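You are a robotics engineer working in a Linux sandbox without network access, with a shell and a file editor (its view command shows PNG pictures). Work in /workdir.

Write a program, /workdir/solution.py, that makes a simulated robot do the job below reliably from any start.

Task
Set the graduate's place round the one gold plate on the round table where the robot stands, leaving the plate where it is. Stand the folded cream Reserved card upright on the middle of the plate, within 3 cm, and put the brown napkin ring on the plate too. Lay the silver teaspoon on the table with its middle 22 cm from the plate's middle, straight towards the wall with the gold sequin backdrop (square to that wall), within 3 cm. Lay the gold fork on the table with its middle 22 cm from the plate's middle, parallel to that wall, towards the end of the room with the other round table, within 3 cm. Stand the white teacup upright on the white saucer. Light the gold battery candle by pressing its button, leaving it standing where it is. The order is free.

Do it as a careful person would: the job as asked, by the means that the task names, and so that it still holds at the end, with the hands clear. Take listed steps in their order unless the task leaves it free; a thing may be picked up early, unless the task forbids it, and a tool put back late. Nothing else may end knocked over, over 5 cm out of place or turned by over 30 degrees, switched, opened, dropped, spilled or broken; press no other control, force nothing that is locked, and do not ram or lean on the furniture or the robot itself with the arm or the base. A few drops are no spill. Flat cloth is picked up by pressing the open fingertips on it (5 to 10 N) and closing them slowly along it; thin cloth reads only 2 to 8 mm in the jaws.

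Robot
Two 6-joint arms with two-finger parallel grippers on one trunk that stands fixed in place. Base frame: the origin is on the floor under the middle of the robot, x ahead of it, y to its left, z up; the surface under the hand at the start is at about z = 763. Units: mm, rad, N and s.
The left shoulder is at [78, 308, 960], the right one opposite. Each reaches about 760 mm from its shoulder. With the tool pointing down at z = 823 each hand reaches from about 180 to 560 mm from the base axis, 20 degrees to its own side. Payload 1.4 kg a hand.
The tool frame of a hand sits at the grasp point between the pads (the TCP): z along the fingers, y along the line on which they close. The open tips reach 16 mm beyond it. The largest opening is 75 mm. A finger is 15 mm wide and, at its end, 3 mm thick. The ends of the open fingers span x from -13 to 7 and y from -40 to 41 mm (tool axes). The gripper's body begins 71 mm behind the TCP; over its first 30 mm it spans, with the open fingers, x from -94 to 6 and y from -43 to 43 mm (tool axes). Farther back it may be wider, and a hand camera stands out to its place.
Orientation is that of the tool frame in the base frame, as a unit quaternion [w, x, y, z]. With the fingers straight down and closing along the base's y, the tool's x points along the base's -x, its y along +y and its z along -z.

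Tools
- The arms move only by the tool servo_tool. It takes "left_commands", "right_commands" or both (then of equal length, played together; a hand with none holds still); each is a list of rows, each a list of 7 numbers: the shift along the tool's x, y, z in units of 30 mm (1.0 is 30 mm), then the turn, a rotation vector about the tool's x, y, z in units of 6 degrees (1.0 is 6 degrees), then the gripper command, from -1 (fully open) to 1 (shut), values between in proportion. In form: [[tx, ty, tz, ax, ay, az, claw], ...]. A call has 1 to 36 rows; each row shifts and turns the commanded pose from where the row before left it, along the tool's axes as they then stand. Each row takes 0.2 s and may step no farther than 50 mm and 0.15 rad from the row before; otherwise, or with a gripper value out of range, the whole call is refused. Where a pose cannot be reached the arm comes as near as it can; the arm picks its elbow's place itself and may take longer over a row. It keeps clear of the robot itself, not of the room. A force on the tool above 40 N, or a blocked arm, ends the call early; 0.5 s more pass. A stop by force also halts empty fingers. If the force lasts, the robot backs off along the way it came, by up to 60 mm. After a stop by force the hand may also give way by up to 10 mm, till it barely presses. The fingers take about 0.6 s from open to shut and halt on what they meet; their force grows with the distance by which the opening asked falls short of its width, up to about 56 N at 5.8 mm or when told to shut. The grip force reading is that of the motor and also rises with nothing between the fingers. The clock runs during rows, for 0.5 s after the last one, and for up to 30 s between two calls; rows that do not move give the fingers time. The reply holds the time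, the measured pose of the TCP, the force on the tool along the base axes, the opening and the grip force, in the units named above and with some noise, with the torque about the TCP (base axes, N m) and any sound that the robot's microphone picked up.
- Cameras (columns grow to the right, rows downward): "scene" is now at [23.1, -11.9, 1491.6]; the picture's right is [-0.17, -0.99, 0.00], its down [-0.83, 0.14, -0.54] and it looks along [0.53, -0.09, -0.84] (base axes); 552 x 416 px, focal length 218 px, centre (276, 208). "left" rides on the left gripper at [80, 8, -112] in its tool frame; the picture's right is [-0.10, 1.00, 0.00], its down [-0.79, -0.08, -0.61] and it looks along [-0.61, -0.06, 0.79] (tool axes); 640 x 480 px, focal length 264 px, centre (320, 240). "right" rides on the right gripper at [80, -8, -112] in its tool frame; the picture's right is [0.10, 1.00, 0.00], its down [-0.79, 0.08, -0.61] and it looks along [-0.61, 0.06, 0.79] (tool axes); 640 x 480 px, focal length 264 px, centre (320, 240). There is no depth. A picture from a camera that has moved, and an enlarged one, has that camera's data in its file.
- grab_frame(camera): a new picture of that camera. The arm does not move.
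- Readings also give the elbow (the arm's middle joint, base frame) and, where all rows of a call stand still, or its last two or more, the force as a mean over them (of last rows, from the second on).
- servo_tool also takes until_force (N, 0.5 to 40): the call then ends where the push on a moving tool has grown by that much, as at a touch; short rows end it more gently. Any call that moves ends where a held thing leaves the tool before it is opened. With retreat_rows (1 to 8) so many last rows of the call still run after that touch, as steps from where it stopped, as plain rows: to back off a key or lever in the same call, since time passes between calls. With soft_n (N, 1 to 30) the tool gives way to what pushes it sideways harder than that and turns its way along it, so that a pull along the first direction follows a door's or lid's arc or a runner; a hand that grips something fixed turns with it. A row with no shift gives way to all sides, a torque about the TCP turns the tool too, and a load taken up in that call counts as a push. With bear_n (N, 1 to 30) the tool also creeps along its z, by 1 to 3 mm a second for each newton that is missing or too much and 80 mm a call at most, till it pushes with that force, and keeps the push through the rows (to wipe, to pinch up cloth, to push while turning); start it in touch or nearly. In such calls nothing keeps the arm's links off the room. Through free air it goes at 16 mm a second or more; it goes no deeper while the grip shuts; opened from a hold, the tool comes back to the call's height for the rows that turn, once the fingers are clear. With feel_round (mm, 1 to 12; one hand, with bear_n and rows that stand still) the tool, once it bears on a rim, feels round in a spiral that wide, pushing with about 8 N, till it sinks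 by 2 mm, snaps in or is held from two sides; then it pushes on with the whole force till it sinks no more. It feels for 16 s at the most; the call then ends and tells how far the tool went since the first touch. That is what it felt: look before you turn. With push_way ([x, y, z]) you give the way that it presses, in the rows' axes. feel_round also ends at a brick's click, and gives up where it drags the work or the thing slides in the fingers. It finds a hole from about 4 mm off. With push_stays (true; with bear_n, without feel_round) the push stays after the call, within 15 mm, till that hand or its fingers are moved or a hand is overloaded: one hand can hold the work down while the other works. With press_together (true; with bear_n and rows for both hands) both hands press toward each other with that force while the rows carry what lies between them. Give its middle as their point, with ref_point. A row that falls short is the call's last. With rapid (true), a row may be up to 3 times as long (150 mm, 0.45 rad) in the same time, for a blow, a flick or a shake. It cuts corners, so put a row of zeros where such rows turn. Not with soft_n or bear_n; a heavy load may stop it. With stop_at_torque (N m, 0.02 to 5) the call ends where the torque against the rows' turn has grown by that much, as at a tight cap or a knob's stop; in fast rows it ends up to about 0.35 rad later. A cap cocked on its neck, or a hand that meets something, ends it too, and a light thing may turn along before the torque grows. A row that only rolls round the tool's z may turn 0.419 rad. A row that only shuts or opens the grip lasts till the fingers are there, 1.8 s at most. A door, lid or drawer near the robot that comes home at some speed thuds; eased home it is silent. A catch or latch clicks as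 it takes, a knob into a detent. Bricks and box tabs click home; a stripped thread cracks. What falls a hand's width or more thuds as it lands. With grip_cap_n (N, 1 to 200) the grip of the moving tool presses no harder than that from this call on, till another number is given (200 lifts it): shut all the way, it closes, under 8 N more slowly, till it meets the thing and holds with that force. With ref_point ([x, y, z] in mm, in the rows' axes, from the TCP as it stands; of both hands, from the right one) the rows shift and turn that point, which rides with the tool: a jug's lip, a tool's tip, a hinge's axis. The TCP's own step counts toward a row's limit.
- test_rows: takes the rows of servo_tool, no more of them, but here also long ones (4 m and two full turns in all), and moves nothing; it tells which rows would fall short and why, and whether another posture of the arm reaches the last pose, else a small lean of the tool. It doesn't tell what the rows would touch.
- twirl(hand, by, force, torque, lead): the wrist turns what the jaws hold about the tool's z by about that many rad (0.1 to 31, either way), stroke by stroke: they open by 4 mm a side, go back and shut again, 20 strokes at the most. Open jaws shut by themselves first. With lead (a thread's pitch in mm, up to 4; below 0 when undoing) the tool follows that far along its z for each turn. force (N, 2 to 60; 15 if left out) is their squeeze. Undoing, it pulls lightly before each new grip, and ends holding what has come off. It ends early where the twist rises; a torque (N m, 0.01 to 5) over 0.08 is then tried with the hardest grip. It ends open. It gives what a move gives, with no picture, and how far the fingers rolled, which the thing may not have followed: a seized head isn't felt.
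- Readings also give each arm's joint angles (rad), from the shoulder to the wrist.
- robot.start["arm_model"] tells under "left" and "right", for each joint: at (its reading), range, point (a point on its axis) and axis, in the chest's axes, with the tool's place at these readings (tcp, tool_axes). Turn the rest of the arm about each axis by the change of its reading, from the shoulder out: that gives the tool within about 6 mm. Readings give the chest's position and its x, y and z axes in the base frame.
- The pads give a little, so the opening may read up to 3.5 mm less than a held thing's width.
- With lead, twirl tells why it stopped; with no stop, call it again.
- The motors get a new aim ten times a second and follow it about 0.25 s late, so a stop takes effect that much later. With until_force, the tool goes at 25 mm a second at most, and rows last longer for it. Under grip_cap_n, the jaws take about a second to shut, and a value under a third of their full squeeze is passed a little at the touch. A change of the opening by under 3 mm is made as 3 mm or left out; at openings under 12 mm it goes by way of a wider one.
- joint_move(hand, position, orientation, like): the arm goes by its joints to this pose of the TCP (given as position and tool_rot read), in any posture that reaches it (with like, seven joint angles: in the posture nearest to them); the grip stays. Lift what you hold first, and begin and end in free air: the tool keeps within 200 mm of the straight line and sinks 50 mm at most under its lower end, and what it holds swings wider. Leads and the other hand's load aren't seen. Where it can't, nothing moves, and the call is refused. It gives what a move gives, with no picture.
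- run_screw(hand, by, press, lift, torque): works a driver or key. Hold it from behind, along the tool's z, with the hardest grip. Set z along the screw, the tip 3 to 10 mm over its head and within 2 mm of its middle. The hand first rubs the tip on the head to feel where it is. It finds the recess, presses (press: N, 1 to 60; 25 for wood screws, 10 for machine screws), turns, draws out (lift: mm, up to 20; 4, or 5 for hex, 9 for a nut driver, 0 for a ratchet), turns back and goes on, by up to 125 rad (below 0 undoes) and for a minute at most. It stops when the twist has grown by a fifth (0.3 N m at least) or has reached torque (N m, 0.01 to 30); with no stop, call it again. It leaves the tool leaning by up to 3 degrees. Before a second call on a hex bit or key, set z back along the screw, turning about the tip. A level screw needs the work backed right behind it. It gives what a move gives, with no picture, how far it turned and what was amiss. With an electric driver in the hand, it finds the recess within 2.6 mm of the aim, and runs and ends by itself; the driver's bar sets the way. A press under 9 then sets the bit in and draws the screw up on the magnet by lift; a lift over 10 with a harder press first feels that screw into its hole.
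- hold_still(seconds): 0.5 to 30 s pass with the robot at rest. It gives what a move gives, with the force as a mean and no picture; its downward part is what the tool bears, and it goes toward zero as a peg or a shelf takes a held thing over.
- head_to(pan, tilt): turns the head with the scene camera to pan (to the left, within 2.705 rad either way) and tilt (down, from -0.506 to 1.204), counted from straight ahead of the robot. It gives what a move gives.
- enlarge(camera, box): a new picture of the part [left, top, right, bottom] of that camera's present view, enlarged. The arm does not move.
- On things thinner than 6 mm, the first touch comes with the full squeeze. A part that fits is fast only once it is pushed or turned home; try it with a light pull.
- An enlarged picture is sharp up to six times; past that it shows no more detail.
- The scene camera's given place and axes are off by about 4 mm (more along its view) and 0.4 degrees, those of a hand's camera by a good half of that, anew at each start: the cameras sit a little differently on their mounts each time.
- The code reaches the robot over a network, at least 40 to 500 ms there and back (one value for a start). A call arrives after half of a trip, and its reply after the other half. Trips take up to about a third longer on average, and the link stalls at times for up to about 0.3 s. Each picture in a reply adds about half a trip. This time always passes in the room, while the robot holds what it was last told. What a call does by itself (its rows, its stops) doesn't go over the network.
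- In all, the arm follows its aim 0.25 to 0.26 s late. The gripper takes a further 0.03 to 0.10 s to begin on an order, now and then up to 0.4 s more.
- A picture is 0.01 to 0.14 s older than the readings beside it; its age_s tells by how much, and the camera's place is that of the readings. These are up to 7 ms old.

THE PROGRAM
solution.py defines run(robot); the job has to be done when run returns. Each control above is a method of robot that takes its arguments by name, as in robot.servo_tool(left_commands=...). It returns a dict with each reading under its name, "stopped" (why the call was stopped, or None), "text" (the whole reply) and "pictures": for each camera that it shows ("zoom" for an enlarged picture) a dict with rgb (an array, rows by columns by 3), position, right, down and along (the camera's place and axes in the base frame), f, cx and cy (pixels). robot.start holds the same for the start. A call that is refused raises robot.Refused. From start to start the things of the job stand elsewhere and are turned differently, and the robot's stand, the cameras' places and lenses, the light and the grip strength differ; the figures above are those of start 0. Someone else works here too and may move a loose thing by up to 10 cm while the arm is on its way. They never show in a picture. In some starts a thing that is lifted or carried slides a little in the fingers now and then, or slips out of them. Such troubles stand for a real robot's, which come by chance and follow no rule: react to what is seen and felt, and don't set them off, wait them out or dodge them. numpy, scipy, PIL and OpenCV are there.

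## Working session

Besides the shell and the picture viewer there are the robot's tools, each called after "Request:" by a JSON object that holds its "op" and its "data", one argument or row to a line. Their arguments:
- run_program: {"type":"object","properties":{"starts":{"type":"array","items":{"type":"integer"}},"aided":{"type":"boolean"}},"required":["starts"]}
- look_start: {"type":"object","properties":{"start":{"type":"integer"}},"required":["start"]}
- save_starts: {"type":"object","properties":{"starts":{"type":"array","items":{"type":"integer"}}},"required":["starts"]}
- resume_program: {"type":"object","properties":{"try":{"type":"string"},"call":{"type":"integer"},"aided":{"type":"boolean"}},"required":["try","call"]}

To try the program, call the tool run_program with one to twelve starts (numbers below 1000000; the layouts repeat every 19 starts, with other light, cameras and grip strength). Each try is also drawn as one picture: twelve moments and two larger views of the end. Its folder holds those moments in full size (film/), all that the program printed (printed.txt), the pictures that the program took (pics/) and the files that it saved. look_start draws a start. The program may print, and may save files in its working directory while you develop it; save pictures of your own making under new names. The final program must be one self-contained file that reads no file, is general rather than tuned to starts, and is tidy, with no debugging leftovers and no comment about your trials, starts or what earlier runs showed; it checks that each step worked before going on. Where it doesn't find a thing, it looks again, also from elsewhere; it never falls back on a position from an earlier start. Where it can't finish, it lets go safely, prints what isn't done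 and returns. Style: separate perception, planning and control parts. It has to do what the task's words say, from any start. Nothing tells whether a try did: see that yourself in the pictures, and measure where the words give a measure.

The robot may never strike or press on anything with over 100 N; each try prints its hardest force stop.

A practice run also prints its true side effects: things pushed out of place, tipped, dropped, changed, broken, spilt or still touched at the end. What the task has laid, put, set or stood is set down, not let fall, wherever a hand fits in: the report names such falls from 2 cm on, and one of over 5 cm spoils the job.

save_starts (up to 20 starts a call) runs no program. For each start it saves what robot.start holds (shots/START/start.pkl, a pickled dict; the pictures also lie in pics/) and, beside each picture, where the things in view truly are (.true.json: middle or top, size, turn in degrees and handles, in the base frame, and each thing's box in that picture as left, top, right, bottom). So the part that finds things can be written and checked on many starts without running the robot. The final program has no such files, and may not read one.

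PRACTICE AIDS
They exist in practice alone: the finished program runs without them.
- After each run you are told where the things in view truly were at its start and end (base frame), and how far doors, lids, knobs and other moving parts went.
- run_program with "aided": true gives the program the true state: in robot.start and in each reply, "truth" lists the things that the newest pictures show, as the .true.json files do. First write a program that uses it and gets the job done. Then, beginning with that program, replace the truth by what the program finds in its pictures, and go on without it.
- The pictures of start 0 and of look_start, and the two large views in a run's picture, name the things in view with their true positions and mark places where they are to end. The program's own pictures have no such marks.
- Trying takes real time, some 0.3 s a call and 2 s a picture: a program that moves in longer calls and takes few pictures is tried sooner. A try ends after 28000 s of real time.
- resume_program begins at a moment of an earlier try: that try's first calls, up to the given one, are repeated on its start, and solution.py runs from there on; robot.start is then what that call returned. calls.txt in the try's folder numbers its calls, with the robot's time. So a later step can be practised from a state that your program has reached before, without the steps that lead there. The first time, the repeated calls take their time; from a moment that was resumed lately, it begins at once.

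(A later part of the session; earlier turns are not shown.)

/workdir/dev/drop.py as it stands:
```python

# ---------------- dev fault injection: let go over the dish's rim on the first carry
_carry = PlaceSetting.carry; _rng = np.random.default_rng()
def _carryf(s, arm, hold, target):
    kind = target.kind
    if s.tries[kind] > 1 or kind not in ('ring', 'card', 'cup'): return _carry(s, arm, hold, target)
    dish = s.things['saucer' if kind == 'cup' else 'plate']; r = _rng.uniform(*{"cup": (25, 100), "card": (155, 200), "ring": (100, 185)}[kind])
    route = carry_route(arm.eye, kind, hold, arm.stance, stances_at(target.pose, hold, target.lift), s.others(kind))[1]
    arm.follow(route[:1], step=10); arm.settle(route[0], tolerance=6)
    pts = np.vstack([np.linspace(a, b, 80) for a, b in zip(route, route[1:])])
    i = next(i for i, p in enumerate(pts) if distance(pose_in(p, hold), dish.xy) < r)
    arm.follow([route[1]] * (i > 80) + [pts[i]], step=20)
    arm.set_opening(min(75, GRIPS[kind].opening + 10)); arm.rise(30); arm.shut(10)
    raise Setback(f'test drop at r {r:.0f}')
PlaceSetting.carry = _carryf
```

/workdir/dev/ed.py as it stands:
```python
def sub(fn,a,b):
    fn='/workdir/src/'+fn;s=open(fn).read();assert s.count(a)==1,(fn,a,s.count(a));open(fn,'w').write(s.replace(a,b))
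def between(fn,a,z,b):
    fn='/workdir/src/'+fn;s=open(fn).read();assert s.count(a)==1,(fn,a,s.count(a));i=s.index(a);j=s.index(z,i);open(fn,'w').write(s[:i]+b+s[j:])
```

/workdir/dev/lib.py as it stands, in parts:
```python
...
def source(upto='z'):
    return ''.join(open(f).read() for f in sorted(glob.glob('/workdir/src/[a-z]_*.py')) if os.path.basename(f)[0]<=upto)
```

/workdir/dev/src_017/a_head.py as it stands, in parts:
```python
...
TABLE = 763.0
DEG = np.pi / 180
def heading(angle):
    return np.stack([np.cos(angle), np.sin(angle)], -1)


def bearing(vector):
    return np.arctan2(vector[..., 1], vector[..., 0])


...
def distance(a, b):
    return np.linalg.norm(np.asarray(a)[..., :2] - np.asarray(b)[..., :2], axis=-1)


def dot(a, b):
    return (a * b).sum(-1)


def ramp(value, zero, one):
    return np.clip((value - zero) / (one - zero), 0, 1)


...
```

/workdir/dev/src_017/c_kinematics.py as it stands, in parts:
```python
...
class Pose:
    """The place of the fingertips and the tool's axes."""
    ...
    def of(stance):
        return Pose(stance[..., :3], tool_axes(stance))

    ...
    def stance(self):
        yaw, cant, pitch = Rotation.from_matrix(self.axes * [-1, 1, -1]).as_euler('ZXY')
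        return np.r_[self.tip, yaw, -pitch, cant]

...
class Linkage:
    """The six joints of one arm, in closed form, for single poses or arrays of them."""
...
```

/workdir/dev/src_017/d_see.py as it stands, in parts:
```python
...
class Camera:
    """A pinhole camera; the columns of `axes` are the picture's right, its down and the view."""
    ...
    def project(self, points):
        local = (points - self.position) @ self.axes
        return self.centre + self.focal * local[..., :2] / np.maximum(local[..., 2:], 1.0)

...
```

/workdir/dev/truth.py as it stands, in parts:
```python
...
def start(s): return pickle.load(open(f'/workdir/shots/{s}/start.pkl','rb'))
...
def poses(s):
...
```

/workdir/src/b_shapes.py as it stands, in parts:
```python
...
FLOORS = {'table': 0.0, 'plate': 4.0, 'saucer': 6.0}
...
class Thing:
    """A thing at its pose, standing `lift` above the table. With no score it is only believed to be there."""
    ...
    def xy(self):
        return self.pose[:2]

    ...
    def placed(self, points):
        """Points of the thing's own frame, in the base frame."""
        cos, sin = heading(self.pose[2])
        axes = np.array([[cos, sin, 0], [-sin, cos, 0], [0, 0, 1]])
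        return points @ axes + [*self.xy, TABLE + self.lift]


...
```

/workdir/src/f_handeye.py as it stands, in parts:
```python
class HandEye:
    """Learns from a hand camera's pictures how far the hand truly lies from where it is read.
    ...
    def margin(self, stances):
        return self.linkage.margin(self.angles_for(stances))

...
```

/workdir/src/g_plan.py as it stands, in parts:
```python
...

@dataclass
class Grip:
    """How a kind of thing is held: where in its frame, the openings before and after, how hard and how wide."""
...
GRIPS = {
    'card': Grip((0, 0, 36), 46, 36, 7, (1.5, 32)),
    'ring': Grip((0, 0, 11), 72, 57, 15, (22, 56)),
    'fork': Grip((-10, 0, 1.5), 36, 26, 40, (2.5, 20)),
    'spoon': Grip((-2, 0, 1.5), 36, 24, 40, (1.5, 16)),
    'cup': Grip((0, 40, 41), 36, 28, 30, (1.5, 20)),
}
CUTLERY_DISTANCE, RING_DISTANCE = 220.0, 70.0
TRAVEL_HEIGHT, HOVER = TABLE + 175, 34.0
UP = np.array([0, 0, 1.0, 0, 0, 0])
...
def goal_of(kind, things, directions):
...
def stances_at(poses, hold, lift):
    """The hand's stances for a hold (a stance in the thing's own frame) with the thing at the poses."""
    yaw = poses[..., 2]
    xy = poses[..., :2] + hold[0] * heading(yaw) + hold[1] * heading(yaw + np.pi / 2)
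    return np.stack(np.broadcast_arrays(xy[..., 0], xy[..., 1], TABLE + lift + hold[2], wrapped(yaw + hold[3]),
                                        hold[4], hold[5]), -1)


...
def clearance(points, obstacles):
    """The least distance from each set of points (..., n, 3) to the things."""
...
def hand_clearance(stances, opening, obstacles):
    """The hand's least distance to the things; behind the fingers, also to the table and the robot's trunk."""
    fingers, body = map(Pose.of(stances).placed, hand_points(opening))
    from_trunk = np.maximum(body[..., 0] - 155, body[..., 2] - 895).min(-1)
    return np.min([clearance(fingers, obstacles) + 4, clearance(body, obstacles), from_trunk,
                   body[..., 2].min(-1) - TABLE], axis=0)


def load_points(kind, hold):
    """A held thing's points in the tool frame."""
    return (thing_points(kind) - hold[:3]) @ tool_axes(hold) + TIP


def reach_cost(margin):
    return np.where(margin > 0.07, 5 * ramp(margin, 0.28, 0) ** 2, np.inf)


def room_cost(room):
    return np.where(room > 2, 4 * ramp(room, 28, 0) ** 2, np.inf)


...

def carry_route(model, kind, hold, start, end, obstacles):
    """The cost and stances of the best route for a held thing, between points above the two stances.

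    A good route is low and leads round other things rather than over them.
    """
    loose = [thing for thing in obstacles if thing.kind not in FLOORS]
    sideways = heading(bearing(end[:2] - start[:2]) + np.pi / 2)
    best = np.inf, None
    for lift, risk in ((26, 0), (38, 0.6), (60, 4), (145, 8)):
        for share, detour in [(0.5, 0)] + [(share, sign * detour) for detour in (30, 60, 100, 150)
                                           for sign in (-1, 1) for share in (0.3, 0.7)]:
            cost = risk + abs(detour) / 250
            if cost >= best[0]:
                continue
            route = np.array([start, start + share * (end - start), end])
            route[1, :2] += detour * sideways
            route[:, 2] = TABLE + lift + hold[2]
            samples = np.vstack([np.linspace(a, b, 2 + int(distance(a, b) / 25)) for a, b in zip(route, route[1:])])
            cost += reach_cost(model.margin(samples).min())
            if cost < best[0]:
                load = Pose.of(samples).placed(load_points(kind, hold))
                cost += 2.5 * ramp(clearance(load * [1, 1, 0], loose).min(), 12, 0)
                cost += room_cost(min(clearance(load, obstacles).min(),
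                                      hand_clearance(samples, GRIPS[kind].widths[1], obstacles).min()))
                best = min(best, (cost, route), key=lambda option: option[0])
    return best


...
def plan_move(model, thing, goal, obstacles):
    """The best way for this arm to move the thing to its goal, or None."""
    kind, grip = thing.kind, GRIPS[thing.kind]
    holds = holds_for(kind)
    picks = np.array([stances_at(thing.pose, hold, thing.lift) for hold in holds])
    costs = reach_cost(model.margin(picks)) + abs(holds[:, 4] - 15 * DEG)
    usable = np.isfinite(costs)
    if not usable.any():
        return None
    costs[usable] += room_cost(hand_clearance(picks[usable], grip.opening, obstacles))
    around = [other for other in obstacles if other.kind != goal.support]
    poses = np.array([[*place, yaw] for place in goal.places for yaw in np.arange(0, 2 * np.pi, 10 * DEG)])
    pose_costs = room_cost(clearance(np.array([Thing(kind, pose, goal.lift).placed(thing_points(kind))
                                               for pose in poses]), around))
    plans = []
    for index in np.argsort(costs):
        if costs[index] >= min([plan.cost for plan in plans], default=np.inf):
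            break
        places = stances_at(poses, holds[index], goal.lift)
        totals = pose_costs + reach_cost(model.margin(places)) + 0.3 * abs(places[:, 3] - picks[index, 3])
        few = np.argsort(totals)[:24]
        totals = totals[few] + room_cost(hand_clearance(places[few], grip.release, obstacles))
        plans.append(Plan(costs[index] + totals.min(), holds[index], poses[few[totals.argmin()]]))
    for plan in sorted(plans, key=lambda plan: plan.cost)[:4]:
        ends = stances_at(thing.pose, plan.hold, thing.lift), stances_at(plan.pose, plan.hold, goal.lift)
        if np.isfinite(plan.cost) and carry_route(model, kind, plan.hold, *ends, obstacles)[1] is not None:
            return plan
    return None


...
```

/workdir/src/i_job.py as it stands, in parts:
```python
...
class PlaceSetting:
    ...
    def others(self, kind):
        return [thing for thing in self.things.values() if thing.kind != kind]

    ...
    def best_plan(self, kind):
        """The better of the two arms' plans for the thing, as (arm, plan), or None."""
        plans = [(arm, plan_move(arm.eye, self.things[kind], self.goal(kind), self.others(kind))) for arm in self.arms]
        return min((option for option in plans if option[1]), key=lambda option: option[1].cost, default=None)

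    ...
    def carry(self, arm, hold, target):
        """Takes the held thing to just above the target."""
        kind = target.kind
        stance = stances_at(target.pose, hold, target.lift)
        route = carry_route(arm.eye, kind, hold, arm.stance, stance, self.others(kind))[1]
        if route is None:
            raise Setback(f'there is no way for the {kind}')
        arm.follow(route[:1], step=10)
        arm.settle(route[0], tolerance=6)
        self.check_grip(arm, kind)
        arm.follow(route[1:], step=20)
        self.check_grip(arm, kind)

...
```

```bash
cd /workdir/dev; cat t_radial.py; cat t_plan.py; cat wrap.py; cat summ.py; cat lib.py; ls ../runs | tail -30
```

```text
from lib import *
exec(source('g'))
from truth import poses
np.set_printoptions(precision=0,suppress=True,linewidth=220)
K={"L":HandEye(Linkage(1)),"R":HandEye(Linkage(-1))}
for s in range(19):
    P=poses(s);c=P['card'];pl=P['plate'][:2];b=bearing(c[:2]-pl);out=f'{s} card {c[:2]} plate {pl} bearing {b/DEG:.0f} d {distance(c,pl):.0f}'
    for h,k in K.items():
      for yaw in (b,35*DEG):
        best=(-9,)
        for hold in holds_for('card'):
            poses_=np.vstack([np.linspace(c,[*c[:2],yaw],4),np.linspace([*c[:2],yaw],[*pl,yaw],4)])
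            m=k.margin(stances_at(poses_,hold,10)).min()
            best=max(best,(round(m,2),round(hold[4]/DEG)))
        out+=f' | {h} {best[0]:.2f} lean {best[1]}'
    print(out)
from lib import *
exec(source('g'))
from truth import poses
np.set_printoptions(precision=0,suppress=True,linewidth=220)
K={"L":HandEye(Linkage(1)),"R":HandEye(Linkage(-1))}
for s in map(int,sys.argv[1:]):
    P=poses(s)
    if 'saucer' not in P:P['saucer']=np.array([660,-500,0.])
    P['candle'][2]=np.pi
    T={k:Thing(k,v) for k,v in P.items()};print('==',s)
    for kind in('card','ring','fork','spoon','cup'):
        t0=time.time();g=goal_of(kind,T,(-45*DEG,45*DEG));obs=[t for k,t in T.items() if k!=kind]
        res=[Thing('card',np.r_[T['plate'].xy,-45*DEG],4)] if kind=='ring' else []
        pl={h:plan_move(k,T[kind],g,obs) for h,k in K.items()};pl={h:p for h,p in pl.items() if p}
        if not pl:print('  ',kind,'NONE');continue
        h=min(pl,key=lambda h:pl[h].cost);p=pl[h];k=K[h]
        a,b=stances_at(T[kind].pose,p.hold,0),stances_at(p.pose,p.hold,g.lift)
        c,r=carry_route(k,kind,p.hold,a,b,obs)
        f=lambda x:x*[1,1,1,57.3,57.3,57.3]
        print(f'   {kind} {h} cost {p.cost:.1f}',f(a)[[0,1,3,4]],f(b)[[0,1,3]],'margin %.2f %.2f'%(k.margin(a),k.margin(b)),'room %.0f %.0f'%(hand_clearance(a,GRIPS[kind].opening,obs),hand_clearance(b,GRIPS[kind].opening,obs)),'route %.1f lift %.0f'%(c,r[0,2]-p.hold[2]-TABLE),r[1,:2],'%.1fs'%(time.time()-t0))
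        T[kind]=Thing(kind,p.pose,g.lift)
    print('   button',[(round(c,1),f(x)[3:5]) for c,x in(button_stance(k,T['candle']) for k in K.values())])


# ---------------- dev logging wrapper
import pickle as _pk, traceback as _tb, time as _time
np.set_printoptions(precision=1, suppress=True, linewidth=220)
_log = open('log.txt', 'w'); _recs = []; _pics = {}; _S = np.array([1, 1, 1, 1 / DEG, 1 / DEG, 1 / DEG]); _E = _S[::-1]
def _say(*a): print(*a, file=_log, flush=True)
class _Robot:
    def __init__(s, r): s.r = r; s.Refused = r.Refused; s.start = r.start; s.n = 0; s.last = r.start
    def __getattr__(s, name):
        def f(**k):
            out = getattr(s.r, name)(**k); s.n += 1; s.last = out
            for c, pic in out.get('pictures', {}).items(): _pics[s.n] = {k: v for k, v in pic.items() if k != 'rgb'} | {'png': cv2.imencode('.png', pic['rgb'])[1]}
            if name == 'servo_tool':
                odd = [l for l in out['text'].split('\n') if not l.startswith(('time_s', 'left_', 'right_', 'chest', 'head pan', 'left joints allow', 'right joints allow', 'heard', 'stops so far'))]
                if odd: _say('   TEXT', s.n, odd)
            if out.get('stopped'): _say('   STOP', s.n, out['stopped'])
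            for line in out['text'].split('\n'):
                if 'sound' in line.lower() or 'heard' in line.lower(): _say('   SOUND', s.n, line)
            return out
        return f
def _hook(cls, name, after):
    orig = getattr(cls, name)
    def f(self, *a, **k):
        r = orig(self, *a, **k); after(self, r, *a, **k); return r
    setattr(cls, name, f)
def _follow(s, r, st, step=35): _say(f'    {s.robot.n} {s.hand[0]} at', (s.stance * _S).round(), 'miss', (s.stance - st[-1])[:3], 'lead', s.lead[:4] / DEG, 'm %.2f w %.1f' % (s.eye.margin(s.stance), s.opening))
_hook(Arm, 'follow', _follow)
_hook(Arm, 'shut', lambda s, r, f: _say(f'    {s.robot.n} shut w {s.opening}', s.robot.last[s.hand + '_grasp_force'], s.stance * _S))
_hook(Arm, 'set_opening', lambda s, r, *a, **k: _say(f'    {s.robot.n} open w {s.opening}'))
_hook(Arm, 'lower', lambda s, r, st, *a, **k: _say(f'   lower -> {r}', (s.stance - st)[:3]))
_look = Arm.look
def _lookf(s, things, held_points=None, *a, **k):
    things = list(things); e0 = s.eye.error(s.reading); seen = _look(s, things, held_points, *a, **k); e1 = s.eye.error(s.reading)
    old = {t.kind: t for t in things}
    _say(f'   look {s.robot.n} innov', (e1 - e0) * _E, ' '.join(f'{k}:{t.score:.2f}{t.xy - old[k].xy}' for k, t in seen.items()))
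    _recs.append(dict(n=s.robot.n, hand=s.hand, tip=s.reading.tip, axes=s.reading.axes, e0=e0, e1=e1, opening=s.opening, held=held_points, mount=np.median(s.eye.mounts, 0) if s.eye.mounts else np.zeros(3),
                      things=[(t.kind, t.pose, t.lift) for t in things], seen=[(t.kind, t.pose, t.lift) for t in seen.values()]))
    return seen
Arm.look = _lookf
_hook(Survey, 'confirmed', lambda s, r, c: _say(f'   confirm {s.robot.n} {c.kind} {c.score:.2f}', c.xy, '->', r and (round(r.score, 2), r.pose * _S[1:4])))
_hook(Survey, 'update', lambda s, r, *a, **k: _say(f'SURVEY {s.robot.n}', ' '.join(f'{k}{(t.pose * _S[1:4]).round().astype(int)}{t.score:.2f}' for k, t in s.things.items())))
_move = PlaceSetting.move
def _movef(s, kind, arm, plan): _say('MOVE', arm.hand, kind, 'cost %.1f' % plan.cost, plan.hold * _S, plan.pose * _S[1:4]); return _move(s, kind, arm, plan)
PlaceSetting.move = _movef
_is_lit = is_lit
def is_lit(view, candle):
    _say('   glow %.2f' % np.median(sample(view.light, view.camera.project(candle.placed(block((-2, 0, 2), (-2, 0, 2), (106, 110, 114)))), -1))); return _is_lit(view, candle)
_hook(Survey, 'candle_is_lit', lambda s, r: _say('LIT', s.robot.n, r))
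_init = Setback.__init__
def _sb(s, *a): _say('SETBACK', *a); _init(s, *a)
Setback.__init__ = _sb
_run = run
def run(robot):
    t = _time.time()
    try: _run(_Robot(robot))
    except Exception: _say(_tb.format_exc()); print('CRASH', _tb.format_exc()[-600:])
    finally: _pk.dump((_recs, _pics), open('looks.pkl', 'wb')); _say('real %.0f s' % (_time.time() - t))

_otb = other_table_bearing
def other_table_bearing(views, axis, radius=750.0):
    r = _otb(views, axis, radius); _say('   other table', len(views), r and round(r / DEG)); return r
import sys,glob,re
for d in sorted(glob.glob(f'/workdir/runs/{sys.argv[1]}_start*')):
    L=open(d+'/log.txt').read().split('\n');out=[];cur=''
    for l in L:
        if l.startswith('MOVE'): cur=l.split()[2];out.append(f'| {l.split()[1][0]}.{cur} c{l.split()[4]}')
        elif 'lower ->' in l: v=re.findall(r'-?[\d.]+',l.split('[')[1]);out.append(('T' if 'True' in l else 'f')+f'{float(v[2]):+.0f}')
        elif ' shut w' in l: out.append('w'+l.split()[3])
        elif l.startswith('SETBACK'): out.append('<<'+l[8:60]+'>>')
        elif 'SOUND' in l: out.append(l.split('heard:')[-1].strip())
        elif 'TEXT' in l and 'stopped in row' not in l: out.append('{'+l.strip()[5:160]+'}')
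        elif 'Traceback' in l: out.append('CRASH')
    S=[l for l in L if l.startswith('SURVEY')];g=[float(l.split()[1]) for l in L if 'glow' in l]
    sc=lambda l:' '.join(re.findall(r'\](\d\.\d\d)',l))
    print(d.split('/')[-1],' '.join(out),'\n     first',sc(S[0]),'last',sc(S[-1]),'glow',min(g),max(g[:-1] or [0]),g[-1],L[-2])
import glob,sys,pickle,time,os
def source(upto='z'):
    return ''.join(open(f).read() for f in sorted(glob.glob('/workdir/src/[a-z]_*.py')) if os.path.basename(f)[0]<=upto)
016_start44
016_start45
016_start46
016_start47
016_start48
016_start49
016_start50
016_start51
016_start52
016_start53
017_start46
017_start54
017_start55
017_start56
017_start57
017_start58
017_start59
017_start60
017_start61
017_start62
017_start63
017_start64
018_start29
018_start37
018_start52
018_start53
018_start54
018_start55
018_start57
018_start58
```

View /workdir/start0/pics/000_scene.png

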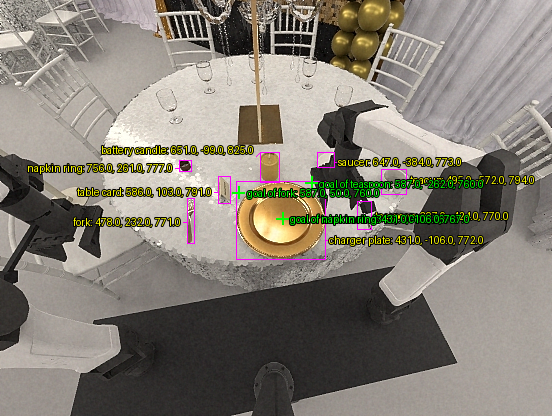

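```bash
cd /workdir/dev; cat truth.py; ls ../shots | head -50 | tr '\n' ' '; ls ../shots/0 ../shots/0/pics 2>/dev/null; python3 - <<'E'
from lib import *
exec(source('g'))
from truth import poses
np.set_printoptions(precision=0,suppress=True,linewidth=220)
for s in range(19):
    P=poses(s);print(s,' '.join(f'{k[:4]}{(v*[1,1,57.3]).round().astype(int)}' for k,v in P.items()))
E
```

```text
import json,pickle,glob,numpy as np
def truth(s):
    T={}
    for c in ['scene','left','right']:
        for t in json.load(open(f'/workdir/shots/{s}/pics/000_{c}.true.json'))['things']:
            T.setdefault(t['name'],t)
    return T
def start(s): return pickle.load(open(f'/workdir/shots/{s}/start.pkl','rb'))
if __name__=='__main__':
  for s in range(19):
    T=truth(s); d=start(s)
    print('==',s,d['head pan, tilt'],d['left_position'],d['right_position'],d['chest position'], [round(p['f']) for p in d['pictures'].values()])
    for n in sorted(T):
        t=T[n]; print('   ',n,t.get('centre',t.get('top')),t.get('size'),t.get('yaw'),t.get('tilt'),t.get('handles',''))
SAUCER={5:(664,-530),10:(667,-445),13:(674,-549),14:(661,-445)}
def poses(s):
    T=truth(s);o={}
    for k,n in(('plate','charger plate'),('candle','battery candle'),('card','table card'),('ring','napkin ring'),('fork','fork'),('spoon','teaspoon'),('cup','teacup'),('saucer','saucer')):
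        if k=='saucer' and s in SAUCER: o[k]=np.array([*SAUCER[s],0.]);continue
        if n not in T: continue
        t=T[n];a=np.radians(t['yaw']);c=np.array(t['centre'][:2])
        if k=='cup': c=c-13*np.array([np.cos(a),np.sin(a)])
        o[k]=np.r_[c,a]
    return o
0 1 10 11 12 13 14 15 16 17 18 2 3 4 5 6 7 8 9 ../shots/0:
pics
start.pkl

../shots/0/pics:
000_left.json
000_left.png
000_left.true.json
000_right.json
000_right.png
000_right.true.json
000_scene.json
000_scene.png
000_scene.true.json
0 plat[ 431 -106 -135] cand[651 -99 -90] card[586 103   0] ring[756 261 -43] fork[478 232   0] spoo[ 397 -424    0] cup[ 506 -579  146] sauc[ 647 -384  137]
1 plat[ 361 -177 -135] cand[ 580 -170  -90] card[488  45   0] ring[633 156 -17] fork[496 252   0] spoo[ 346 -417    0] cup[ 491 -635  -62] sauc[ 590 -468  -35]
2 plat[ 396 -141 -135] cand[ 615 -134  -90] card[523  56   0] ring[612 185  73] fork[496 278   0] spoo[ 382 -382    0] cup[ 462 -590 -116] sauc[ 614 -409  -25]
3 plat[ 361 -177 -135] cand[ 580 -170  -90] card[460  53   0] ring[643 156   4] fork[532 222   0] spoo[ 306 -460    0] cup[ 461 -605   71] sauc[ 568 -419  152]
4 plat[ 431 -106 -135] cand[651 -99 -90] card[568  87   0] ring[ 663  202 -163] fork[496 276   0] spoo[ 417 -346    0] cup[ 507 -548  172] sauc[ 666 -397  146]
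5 plat[ 396 -212 -135] cand[ 615 -205  -90] card[516  55   0] ring[665 158 -50] fork[441 214   0] spoo[ 355 -525    0] cup[ 480 -648 -125] sauc[ 664 -530    0]
6 plat[ 396 -141 -135] cand[ 615 -134  -90] card[577  76   0] ring[616 221   1] fork[469 257   0] spoo[ 382 -382    0] cup[ 482 -614   -8] sauc[ 643 -406  -40]
7 plat[ 396 -141 -135] cand[ 615 -134  -90] card[474  78   0] ring[624 188 115] fork[467 324   0] spoo[ 348 -440    0] cup[ 503 -571  155]
8 plat[ 361 -177 -135] cand[ 580 -170  -90] card[438  42   0] ring[581 186  84] fork[447 228   0] spoo[ 346 -417    0] cup[ 432 -625 -178] sauc[ 616 -511  -43]
9 plat[ 361 -177 -135] cand[ 580 -170  -90] card[484  55   0] ring[587 199 -79] fork[416 259   0] spoo[ 346 -417    0] cup[ 417 -598  -37] sauc[ 573 -444  -43]
10 plat[ 431 -106 -135] cand[651 -99 -90] card[509 113   0] ring[728 225 -73] fork[554 307   0] spoo[ 417 -346    0] cup[ 515 -534 -149] sauc[ 667 -445    0]
11 plat[ 431 -106 -135] cand[651 -99 -90] card[538 120   0] ring[684 202 -28] fork[587 313   0] spoo[ 417 -346    0] cup[ 528 -562  140]
12 plat[ 361 -177 -135] cand[ 580 -170  -90] card[438  42   0] ring[555 111 -87] fork[448 244   0] spoo[ 346 -417    0] cup[ 423 -616 -144]
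13 plat[ 396 -212 -135] cand[ 615 -205  -90] card[564   0   0] ring[672  83 148] fork[477 235   0] spoo[ 382 -453    0] cup[ 521 -666  -91] sauc[ 674 -549    0]
14 plat[ 431 -177 -135] cand[ 651 -170  -90] card[539  83   0] ring[699 110  -7] fork[461 245   0] spoo[ 374 -456    0] cup[ 476 -608  -88] sauc[ 661 -445    0]
15 plat[ 431 -106 -135] cand[651 -99 -90] card[605 108   0] ring[718 245 -54] fork[507 275   0] spoo[ 392 -421    0] cup[ 516 -556 -135]
16 plat[ 396 -141 -135] cand[ 615 -134  -90] card[566  91   0] ring[ 660  187 -151] fork[437 233   0] spoo[ 382 -382    0] cup[ 415 -548   -5] sauc[ 562 -424  127]
17 plat[ 396 -141 -135] cand[ 615 -134  -90] card[534  46   0] ring[ 689  159 -122] fork[433 233   0] spoo[ 382 -382    0] cup[ 433 -550 -174] sauc[ 591 -397  -38]
18 plat[ 396 -141 -135] cand[ 615 -134  -90] card[554  71   0] ring[626 146 -62] fork[437 253   0] spoo[ 369 -468    0] cup[ 480 -603 -126] sauc[ 622 -481   34]
```

```bash
cd /workdir/dev; grep -h "^MOVE" ../runs/017_*/log.txt | grep card | head -20; echo; grep -h "confirm.* cup" ../runs/017_*/log.txt ../runs/016_*/log.txt | awk '{print $4, $(NF-4), $(NF-3),$(NF-2),$(NF-1),$NF}' | tr '\n' ';' | cut -c1-3000; echo; grep "confirm.* cup" ../runs/018_*/log.txt | cut -c9-150 | head -40
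```

```text
MOVE right card cost 0.3 [-4.2  0.  36.   0.  15.   0. ] [ 351.9 -169.8   10. ]
MOVE left card cost 0.4 [-1.1  0.  36.   0.  30.   0. ] [ 391.8 -142.6  350. ]
MOVE left card cost 0.6 [-1.1  0.  36.   0.  30.   0. ] [ 394.5 -142.2  350. ]
MOVE right card cost 0.0 [-4.2  0.  36.   0.  15.   0. ] [ 394.5 -142.2  350. ]
MOVE right card cost 0.0 [-4.2  0.  36.   0.  15.   0. ] [ 394.5 -142.2  350. ]
MOVE right card cost 0.1 [-4.2  0.  36.   0.  15.   0. ] [ 394.5 -142.2  350. ]
MOVE left card cost 0.5 [-1.1  0.  36.   0.  30.   0. ] [ 405.3 -147.1  350. ]
MOVE left card cost 0.6 [  1.1  -0.   36.  180.   30.    0. ] [ 429.2 -101.5  170. ]
MOVE left card cost 0.6 [  1.1  -0.   36.  180.   30.    0. ] [ 429.2 -101.5  170. ]
MOVE right card cost 0.4 [-2.1  0.  36.   0.  25.   0. ] [ 355.  -184.6    0. ]
MOVE right card cost 0.2 [-3.2  0.  36.   0.  20.   0. ] [ 355.  -184.6    0. ]
MOVE left card cost 0.6 [ 0.  0. 36.  0. 35.  0.] [ 398.1 -139.3  350. ]
MOVE left card cost 0.7 [ 1.1  0.  36.   0.  40.   0. ] [ 398.1 -139.3  350. ]
MOVE right card cost 0.4 [-2.1  0.  36.   0.  25.   0. ] [ 360.4 -183.6   10. ]
MOVE left card cost 1.7 [-1.1  0.  36.   0.  30.   0. ] [ 426.2 -102.9    0. ]
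MOVE right card cost 0.7 [ 0.  0. 36.  0. 35.  0.] [ 398.  -214.2  340. ]
MOVE left card cost 0.4 [-1.1  0.  36.   0.  30.   0. ] [ 400.3 -138.6  350. ]
MOVE right card cost 0.5 [-1.1  0.  36.   0.  30.   0. ] [ 393.7 -140.3    0. ]

0.62 array([ 419.2, -613.7, -176. ]));0.42 (0.54, array([ 606.1, -500.5, -180.3]));0.62 array([ 409.5, -544.3, -4. ]));0.34 (0.47, array([ 558.2, -419.5, 0.1]));0.67 array([ 431.5, -549.9, -172. ]));0.44 array([ 593. , -393.6, -170.4]));0.67 array([ 495.3, -615.9, -128. ]));0.49 (0.46, array([ 644.5, -489.5, -129.9]));0.74 array([ 498.9, -574.3, 144. ]));0.47 array([ 650. , -383.4, -219.9]));0.67 array([ 488.7, -646.2, -64. ]));0.48 (0.46, array([ 601.4, -472.3, -60.1]));0.51 (0.47, array([ 596.6, -487.6, -419.9]));0.46 array([ 592.7, -481.7, -420. ]));0.63 array([ 465.3, -589.1, -120. ]));0.43 array([ 619.7, -405.9, -120. ]));0.64 array([ 465.3, -618.2, 72. ]));0.51 array([ 574.1, -431.9, -290. ]));0.66 array([ 503.4, -541.1, 172. ]));0.45 (0.53, array([ 666.6, -389.8, -189.9]));0.61 array([ 482.5, -654.2, -128. ]));0.44 (0.51, array([ 672.2, -534.9, -130.1]));0.63 486.5, -611. , -8. ]));0.42 (0.48, array([ 652.1, -405.8, -370.2]));0.63 array([ 500.2, -569.9, 152. ]));0.41 (0.51, array([ 649.6, -462.3, -209.8]));0.66 array([ 514.4, -541.9, 172. ]));0.45 array([ 681. , -397.5, -189.9]));0.67 array([ 493.2, -647.5, -128. ]));0.48 (0.44, array([ 685.1, -527.4, -129.9]));0.65 array([ 489.7, -619.4, -8. ]));0.45 (0.43, array([ 659.6, -410.8, -370.1]));0.67 array([ 509.1, -576.3, 152. ]));0.45 array([ 657.1, -469.5, -210. ]));0.61 array([ 419.2, -613.6, -176. ]));0.43 (0.53, array([ 606.3, -500.5, -179.7]));0.59 410. , -589.8, -36. ]));0.36 (0.48, array([ 566.5, -439.2, -39.9]));0.67 array([ 521.5, -527.1, -148. ]));0.47 680.1, -434. , -150. ]));0.59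 524. , -561.9, 140. ]));0.40 (0.52, array([ 650.9, -400.8, -219.8]));0.64 array([ 427.5, -613.3, -144. ]));0.50 array([ 619.9, -506.3, -140. ]));0.63 array([ 527.4, -673.2, -88. ]));0.44 (0.48, array([ 682.5, -554.1, -89.9]));0.68 482.2, -615. , -84. ]));0.62 array([ 564.2, -672.8, -84. ]));0.38 array([ 674.7, -449.8, -80. ]));0.71 515. , -564.8, -132. ]));0.51 (0.52, array([ 623.9, -422.7, -130.3]));

018_start29/log.txt:   confirm 29 cup 0.66 [ 517.7 -535.8] -> (0.69, array([ 517.2, -535. , -148. ]))
018_start29/log.txt:   confirm 354 cup 0.27 [ 654.2 -452.3] -> (0.33, array([ 650.8, -457.6, -150.5]))
018_start29/log.txt:   confirm 413 cup 0.48 [ 666.  -444.6] -> (0.53, array([ 665.5, -445.4, -150. ]))
018_start37/log.txt:   confirm 29 cup 0.66 [ 478.3 -608.6] -> (0.65, array([ 477.3, -608.4, -128. ]))
018_start37/log.txt:   confirm 259 cup 0.33 [ 501.9 -543.9] -> (0.31, array([ 499. , -548.3,  -52. ]))
018_start37/log.txt:   confirm 272 cup 0.33 [ 501.7 -544.6] -> (0.32, array([ 498.4, -542.4,  -56. ]))
018_start37/log.txt:   confirm 291 cup 0.33 [ 501.8 -545.2] -> (0.32, array([ 496.6, -539.7,  -56. ]))
018_start37/log.txt:   confirm 310 cup 0.33 [ 501.4 -544.7] -> (0.32, array([ 502. , -541.9,  -64. ]))
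018_start37/log.txt:   confirm 329 cup 0.33 [ 501.1 -544.6] -> (0.32, array([ 498.9, -548.5,  -56. ]))
018_start37/log.txt:   confirm 348 cup 0.33 [ 502.6 -545.2] -> (0.33, array([ 499. , -547.2,  -56. ]))
018_start37/log.txt:   confirm 369 cup 0.32 [ 498.3 -541.3] -> (0.32, array([ 499.4, -544.2,  -56. ]))
018_start52/log.txt:   confirm 29 cup 0.65 [ 483.7 -615.2] -> (0.6, array([ 484.3, -614.8,  -88. ]))
018_start52/log.txt:   confirm 395 cup 0.23 [ 668.5 -469. ] -> None
018_start52/log.txt:   confirm 396 cup 0.21 [ 627.9 -454.9] -> None
018_start52/log.txt:   confirm 397 cup 0.17 [ 653.5 -409. ] -> None
018_start52/log.txt:   confirm 403 cup 0.26 [ 657.5 -461.4] -> None
018_start52/log.txt:   confirm 404 cup 0.15 [ 649.  -401.8] -> None
018_start52/log.txt:   confirm 410 cup 0.26 [ 667.6 -469.9] -> None
018_start52/log.txt:   confirm 411 cup 0.20 [ 627.  -458.9] -> None
018_start52/log.txt:   confirm 412 cup 0.16 [ 655.8 -413.9] -> None
018_start52/log.txt:   confirm 434 cup 0.23 [ 668.2 -470.7] -> None
018_start52/log.txt:   confirm 435 cup 0.18 [ 628.  -456.5] -> None
018_start52/log.txt:   confirm 436 cup 0.16 [ 653.4 -408.8] -> None
018_start52/log.txt:   confirm 437 cup 0.13 [ 626.  -370.8] -> None
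018_start52/log.txt:   confirm 443 cup 0.25 [ 657.5 -461.4] -> None
018_start52/log.txt:   confirm 444 cup 0.15 [ 658.8 -406.9] -> None
018_start52/log.txt:   confirm 445 cup 0.13 [ 572.  -284.2] -> None
018_start52/log.txt:   confirm 451 cup 0.24 [ 668.7 -470. ] -> None
018_start52/log.txt:   confirm 452 cup 0.17 [ 653.2 -412.1] -> None
018_start52/log.txt:   confirm 453 cup 0.14 [ 569.9 -294.5] -> None
018_start52/log.txt:   confirm 460 cup 0.25 [ 668.6 -469. ] -> None
018_start52/log.txt:   confirm 461 cup 0.21 [ 627.9 -454.9] -> None
018_start52/log.txt:   confirm 462 cup 0.16 [ 656.5 -410.3] -> None
018_start52/log.txt:   confirm 463 cup 0.13 [ 571. -291.] -> None
018_start52/log.txt:   confirm 469 cup 0.26 [ 657.5 -461.4] -> None
018_start52/log.txt:   confirm 470 cup 0.15 [ 660.9 -405.3] -> None
018_start52/log.txt:   confirm 471 cup 0.15 [ 570.  -286.1] -> None
018_start52/log.txt:   confirm 477 cup 0.25 [ 668.4 -470.1] -> None
018_start52/log.txt:   confirm 478 cup 0.17 [ 653.2 -412. ] -> None
018_start52/log.txt:   confirm 485 cup 0.24 [ 665.7 -469.7] -> None
```

```bash
cd /workdir/dev; python3 - <<'E'
from lib import *
exec(source('e'))
from truth import poses,start
out=[]
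for s in (0,8,5,10):
    p=start(s)['pictures']['scene'];c=Camera.of(p);P=poses(s)
    xs=np.arange(900,150,-1.5);ys=np.arange(450,-750,-1.5)
    G=np.stack(np.broadcast_arrays(xs[:,None],ys[None],TABLE),-1);px=c.project(G).astype(np.float32)
    im=cv2.remap(p['rgb'],px[...,0]-.5,px[...,1]-.5,cv2.INTER_CUBIC).copy()
    f=lambda xy:(int((450-xy[1])/1.5),int((900-xy[0])/1.5))
    for b in (90,105,120,135):cv2.circle(im,f(P['plate'][:2]+225*heading(b*DEG)),30,(255,0,0),1)
    out.append(im)
cv2.imwrite('s.png',np.vstack([np.hstack(out[:2]),np.hstack(out[2:])])[...,::-1])
E
```

```text
(no output)
```

View /workdir/dev/s.png

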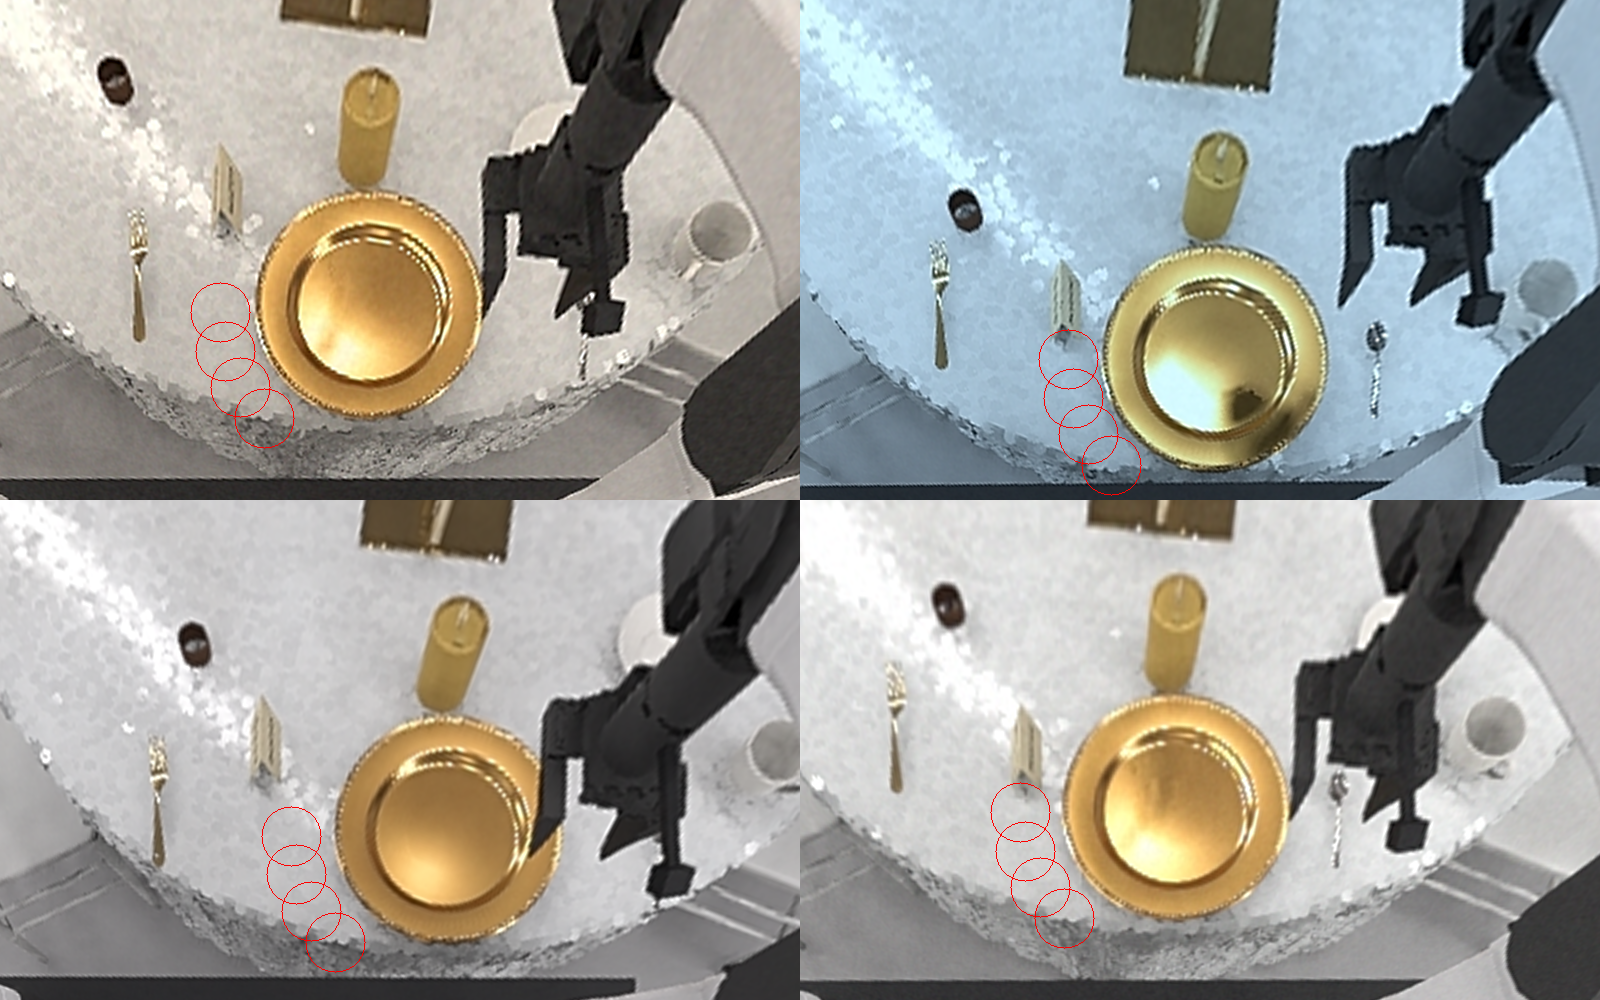

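```bash
cd /workdir/dev; cat ed.py; rm -rf src_018; cp -r ../src src_018; python3 - <<'E'
from ed import *
between('g_plan.py','def carry_route(','@dataclass\nclass Plan','''def gate_offset(way, yaw):
    """From the end of the card's way, the place outside the plate from which it comes in lengthwise.

    Crossing the rim like that, it stays upright even if it is lost there.
    """
    length = np.minimum(np.linalg.norm(way, axis=-1), GATE_DISTANCE)
    return -np.copysign(length, dot(way, heading(yaw)))[..., None] * heading(yaw)


def waypoints(kind, start, end):
    """Stances that a route may pass, each with its cost; none lies far towards the table's near edge."""
    way = end - start
    sideways = np.r_[heading(bearing(way) + np.pi / 2), 0, 0, 0, 0]
    options = [(-3.0, end + np.r_[gate_offset(way[:2], end[3]), 0, 0, 0, 0])] if kind == 'card' else []
    options += [(0.0, start + way / 2)]
    options += [(detour / 250, start + share * way + side * detour * sideways)
                for detour in (30, 60, 100, 150) for side in (-1, 1) for share in (0.3, 0.7)]
    return [(cost, stance) for cost, stance in options if stance[0] > min(start[0], end[0]) - EDGEWARD]


def carry_route(model, kind, hold, start, end, obstacles):
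    """The stances of the best route for a held thing, between points above the two stances, or None.

    A good route is low and leads round other things rather than over them.
    """
    loose = [thing for thing in obstacles if thing.kind not in FLOORS]
    least, best = np.inf, None
    for lift, risk in ((26, 0), (38, 0.6), (60, 4), (145, 8)):
        for cost, waypoint in waypoints(kind, start, end):
            cost += risk
            if cost >= least:
                continue
            route = np.array([start, waypoint, end])
            route[:, 2] = TABLE + lift + hold[2]
            samples = np.vstack([np.linspace(a, b, 3 + int(distance(a, b) / 25)) for a, b in zip(route, route[1:])])
            cost += reach_cost(model.margin(samples).min())
            if cost < least:
                load = Pose.of(samples).placed(load_points(kind, hold))
                cost += 2.5 * ramp(clearance(load * [1, 1, 0], loose).min(), 12, 0)
                cost += room_cost(min(clearance(load, obstacles).min(),
                                      hand_clearance(samples, GRIPS[kind].widths[1], obstacles).min()))
            if cost < least:
                least, best = cost, route
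    return best


''')
sub('g_plan.py','''                                               for pose in poses]), around))
''','''                                               for pose in poses]), around))
    if kind == 'card':
        gates = gate_offset(poses[:, :2] - thing.xy, poses[:, 2])
        pose_costs += distance(poses[:, :2] + gates, thing.xy) / 150 + 3 * (gates[:, 0] < -EDGEWARD)
''')
sub('g_plan.py',"obstacles)[1] is not None","obstacles) is not None")
sub('g_plan.py',"CUTLERY_DISTANCE, RING_DISTANCE = 220.0, 70.0","CUTLERY_DISTANCE, RING_DISTANCE = 220.0, 70.0\nGATE_DISTANCE, EDGEWARD = 225.0, 65.0")
sub('i_job.py',"self.others(kind))[1]\n","self.others(kind))\n")
E
sed -i 's/s.others(kind))\[1\]/s.others(kind))/' drop.py
cat > t_plan3.py <<'E'
from lib import *
exec(source('g'))
from truth import poses
np.set_printoptions(precision=0,suppress=True,linewidth=220)
K={"L":HandEye(Linkage(1)),"R":HandEye(Linkage(-1))}
for s in range(19):
    P=poses(s)
    if 'saucer' not in P:P['saucer']=np.array([660,-500,0.])
    T={k:Thing(k,v) for k,v in P.items()};out=f'{s:2}'
    for kind in('card','ring'):
        t0=time.time();g=goal_of(kind,T,(-45*DEG,45*DEG));obs=[t for k,t in T.items() if k!=kind]
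        pl={h:plan_move(k,T[kind],g,obs) for h,k in K.items()};pl={h:p for h,p in pl.items() if p}
        if not pl:out+=' NONE';continue
        h=min(pl,key=lambda h:pl[h].cost);p=pl[h];k=K[h]
        a,b=stances_at(T[kind].pose,p.hold,0),stances_at(p.pose,p.hold,g.lift)
        r=carry_route(k,kind,p.hold,a,b,obs);pc=T['plate'].xy
        out+=f' | {kind} {h} '+'/'.join(f'{q.cost:.1f}' for q in pl.values())+f' lean {a[4]/DEG:.0f} yaw {a[3]/DEG:.0f}>{b[3]/DEG:.0f} m {k.margin(a):.2f} {k.margin(r[1]):.2f} {k.margin(b):.2f} lift {r[0,2]-p.hold[2]-TABLE:.0f} via {distance(r[1],pc):.0f}@{bearing(r[1,:2]-pc)/DEG:.0f}'
        if kind=='ring': out+=f' to @{bearing(b[:2]-pc)/DEG:.0f} room {hand_clearance(b,57,obs[1:]):.0f}'
        T[kind]=Thing(kind,p.pose,g.lift)
    print(out)
E
python3 t_plan3.py
```

```text
def sub(fn,a,b):
    fn='/workdir/src/'+fn;s=open(fn).read();assert s.count(a)==1,(fn,a,s.count(a));open(fn,'w').write(s.replace(a,b))
def between(fn,a,z,b):
    fn='/workdir/src/'+fn;s=open(fn).read();assert s.count(a)==1,(fn,a,s.count(a));i=s.index(a);j=s.index(z,i);open(fn,'w').write(s[:i]+b+s[j:])
 0 | card L 1.6/2.6 lean 45 yaw 0>-110 m 0.45 0.15 0.27 lift 38 via 223@70 | ring L 3.6 lean 55 yaw -3>-10 m 0.17 0.21 0.39 lift 38 via 202@93 to @159 room 16
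 1 | card R 1.4/0.8 lean 30 yaw 0>60 m 0.29 0.38 0.25 lift 38 via 224@60 | ring L 0.8 lean 35 yaw -37>-40 m 0.28 0.40 0.47 lift 38 via 156@81 to @140 room 21
 2 | card R 1.4/0.9 lean 40 yaw 0>60 m 0.29 0.36 0.26 lift 38 via 226@60 | ring L 0.7 lean 30 yaw -17>-20 m 0.32 0.44 0.45 lift 38 via 135@92 to @160 room 27
 3 | card R 1.2/0.7 lean 25 yaw 0>70 m 0.28 0.37 0.29 lift 38 via 223@70 | ring L 1.1 lean 35 yaw -26>-40 m 0.26 0.35 0.47 lift 38 via 177@87 to @140 room 21
 4 | card R 1.5/1.4 lean 50 yaw 0>50 m 0.21 0.32 0.25 lift 38 via 228@50 | ring L 0.9 lean 40 yaw -33>-40 m 0.27 0.48 0.39 lift 38 via 281@63 to @140 room 41
 5 | card R 1.8/1.2 lean 35 yaw 0>60 m 0.26 0.40 0.27 lift 38 via 225@60 | ring L 1.0 lean 40 yaw -20>-20 m 0.27 0.47 0.36 lift 38 via 149@85 to @160 room 20
 6 | card L 1.7/2.0 lean 40 yaw 0>-110 m 0.40 0.32 0.27 lift 38 via 224@70 | ring L 0.6 lean 25 yaw -19>-20 m 0.25 0.41 0.41 lift 38 via 167@100 to @160 room 32
 7 | card R 1.1/0.8 lean 35 yaw 0>70 m 0.29 0.34 0.31 lift 38 via 225@70 | ring L 0.6 lean 30 yaw -15>-20 m 0.29 0.39 0.45 lift 38 via 159@98 to @160 room 27
 8 | card R 1.1/0.5 lean 15 yaw 0>70 m 0.25 0.24 0.33 lift 38 via 221@70 | ring L 0.8 lean 20 yaw -36>-40 m 0.27 0.43 0.38 lift 38 via 183@96 to @140 room 22
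 9 | card R 1.4/0.9 lean 30 yaw 0>60 m 0.28 0.38 0.25 lift 38 via 224@60 | ring L 0.6 lean 20 yaw -39>-40 m 0.25 0.46 0.38 lift 38 via 320@69 to @140 room 29
10 | card R 1.1/1.0 lean 50 yaw 0>70 m 0.28 0.36 0.31 lift 38 via 228@70 | ring L 1.5 lean 50 yaw -3>-10 m 0.22 0.30 0.41 lift 38 via 162@87 to @160 room 30
11 | card L 1.3/1.5 lean 45 yaw 0>-110 m 0.43 0.15 0.27 lift 38 via 223@70 | ring L 1.0 lean 45 yaw -18>-20 m 0.30 0.30 0.41 lift 38 via 153@93 to @160 room 41
12 | card R 1.1/0.5 lean 15 yaw 0>70 m 0.25 0.24 0.33 lift 38 via 221@70 | ring L 0.7/2.0 lean 20 yaw -37>-40 m 0.29 0.45 0.38 lift 38 via 164@98 to @140 room 22
13 | card R 2.0/1.0 lean 35 yaw 0>50 m 0.25 0.37 0.25 lift 38 via 225@50 | ring L 1.2 lean 45 yaw -22>-40 m 0.24 0.43 0.49 lift 38 via 146@79 to @140 room 41
14 | card R 1.7/1.4 lean 50 yaw 0>70 m 0.29 0.45 0.30 lift 38 via 228@70 | ring L 1.3 lean 50 yaw -17>-20 m 0.24 0.37 0.48 lift 38 via 149@90 to @160 room 30
15 | card L 1.7/5.1 lean 35 yaw 0>10 m 0.32 0.33 0.24 lift 38 via 138@51 | ring L 2.1 lean 45 yaw -14>-70 m 0.18 0.48 0.40 lift 38 via 251@56 to @100 room 36
16 | card L 1.7/2.0 lean 40 yaw 0>-110 m 0.44 0.32 0.27 lift 38 via 224@70 | ring L 0.8 lean 35 yaw -11>-20 m 0.23 0.37 0.48 lift 38 via 159@93 to @160 room 23
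17 | card R 1.5/0.9 lean 35 yaw 0>50 m 0.23 0.28 0.27 lift 38 via 225@50 | ring L 1.2 lean 45 yaw -22>-40 m 0.25 0.35 0.37 lift 38 via 148@77 to @140 room 41
18 | card R 1.6/1.4 lean 45 yaw 0>60 m 0.23 0.41 0.23 lift 38 via 227@60 | ring L 0.7 lean 30 yaw -22>-20 m 0.24 0.46 0.45 lift 38 via 126@89 to @160 room 27
```

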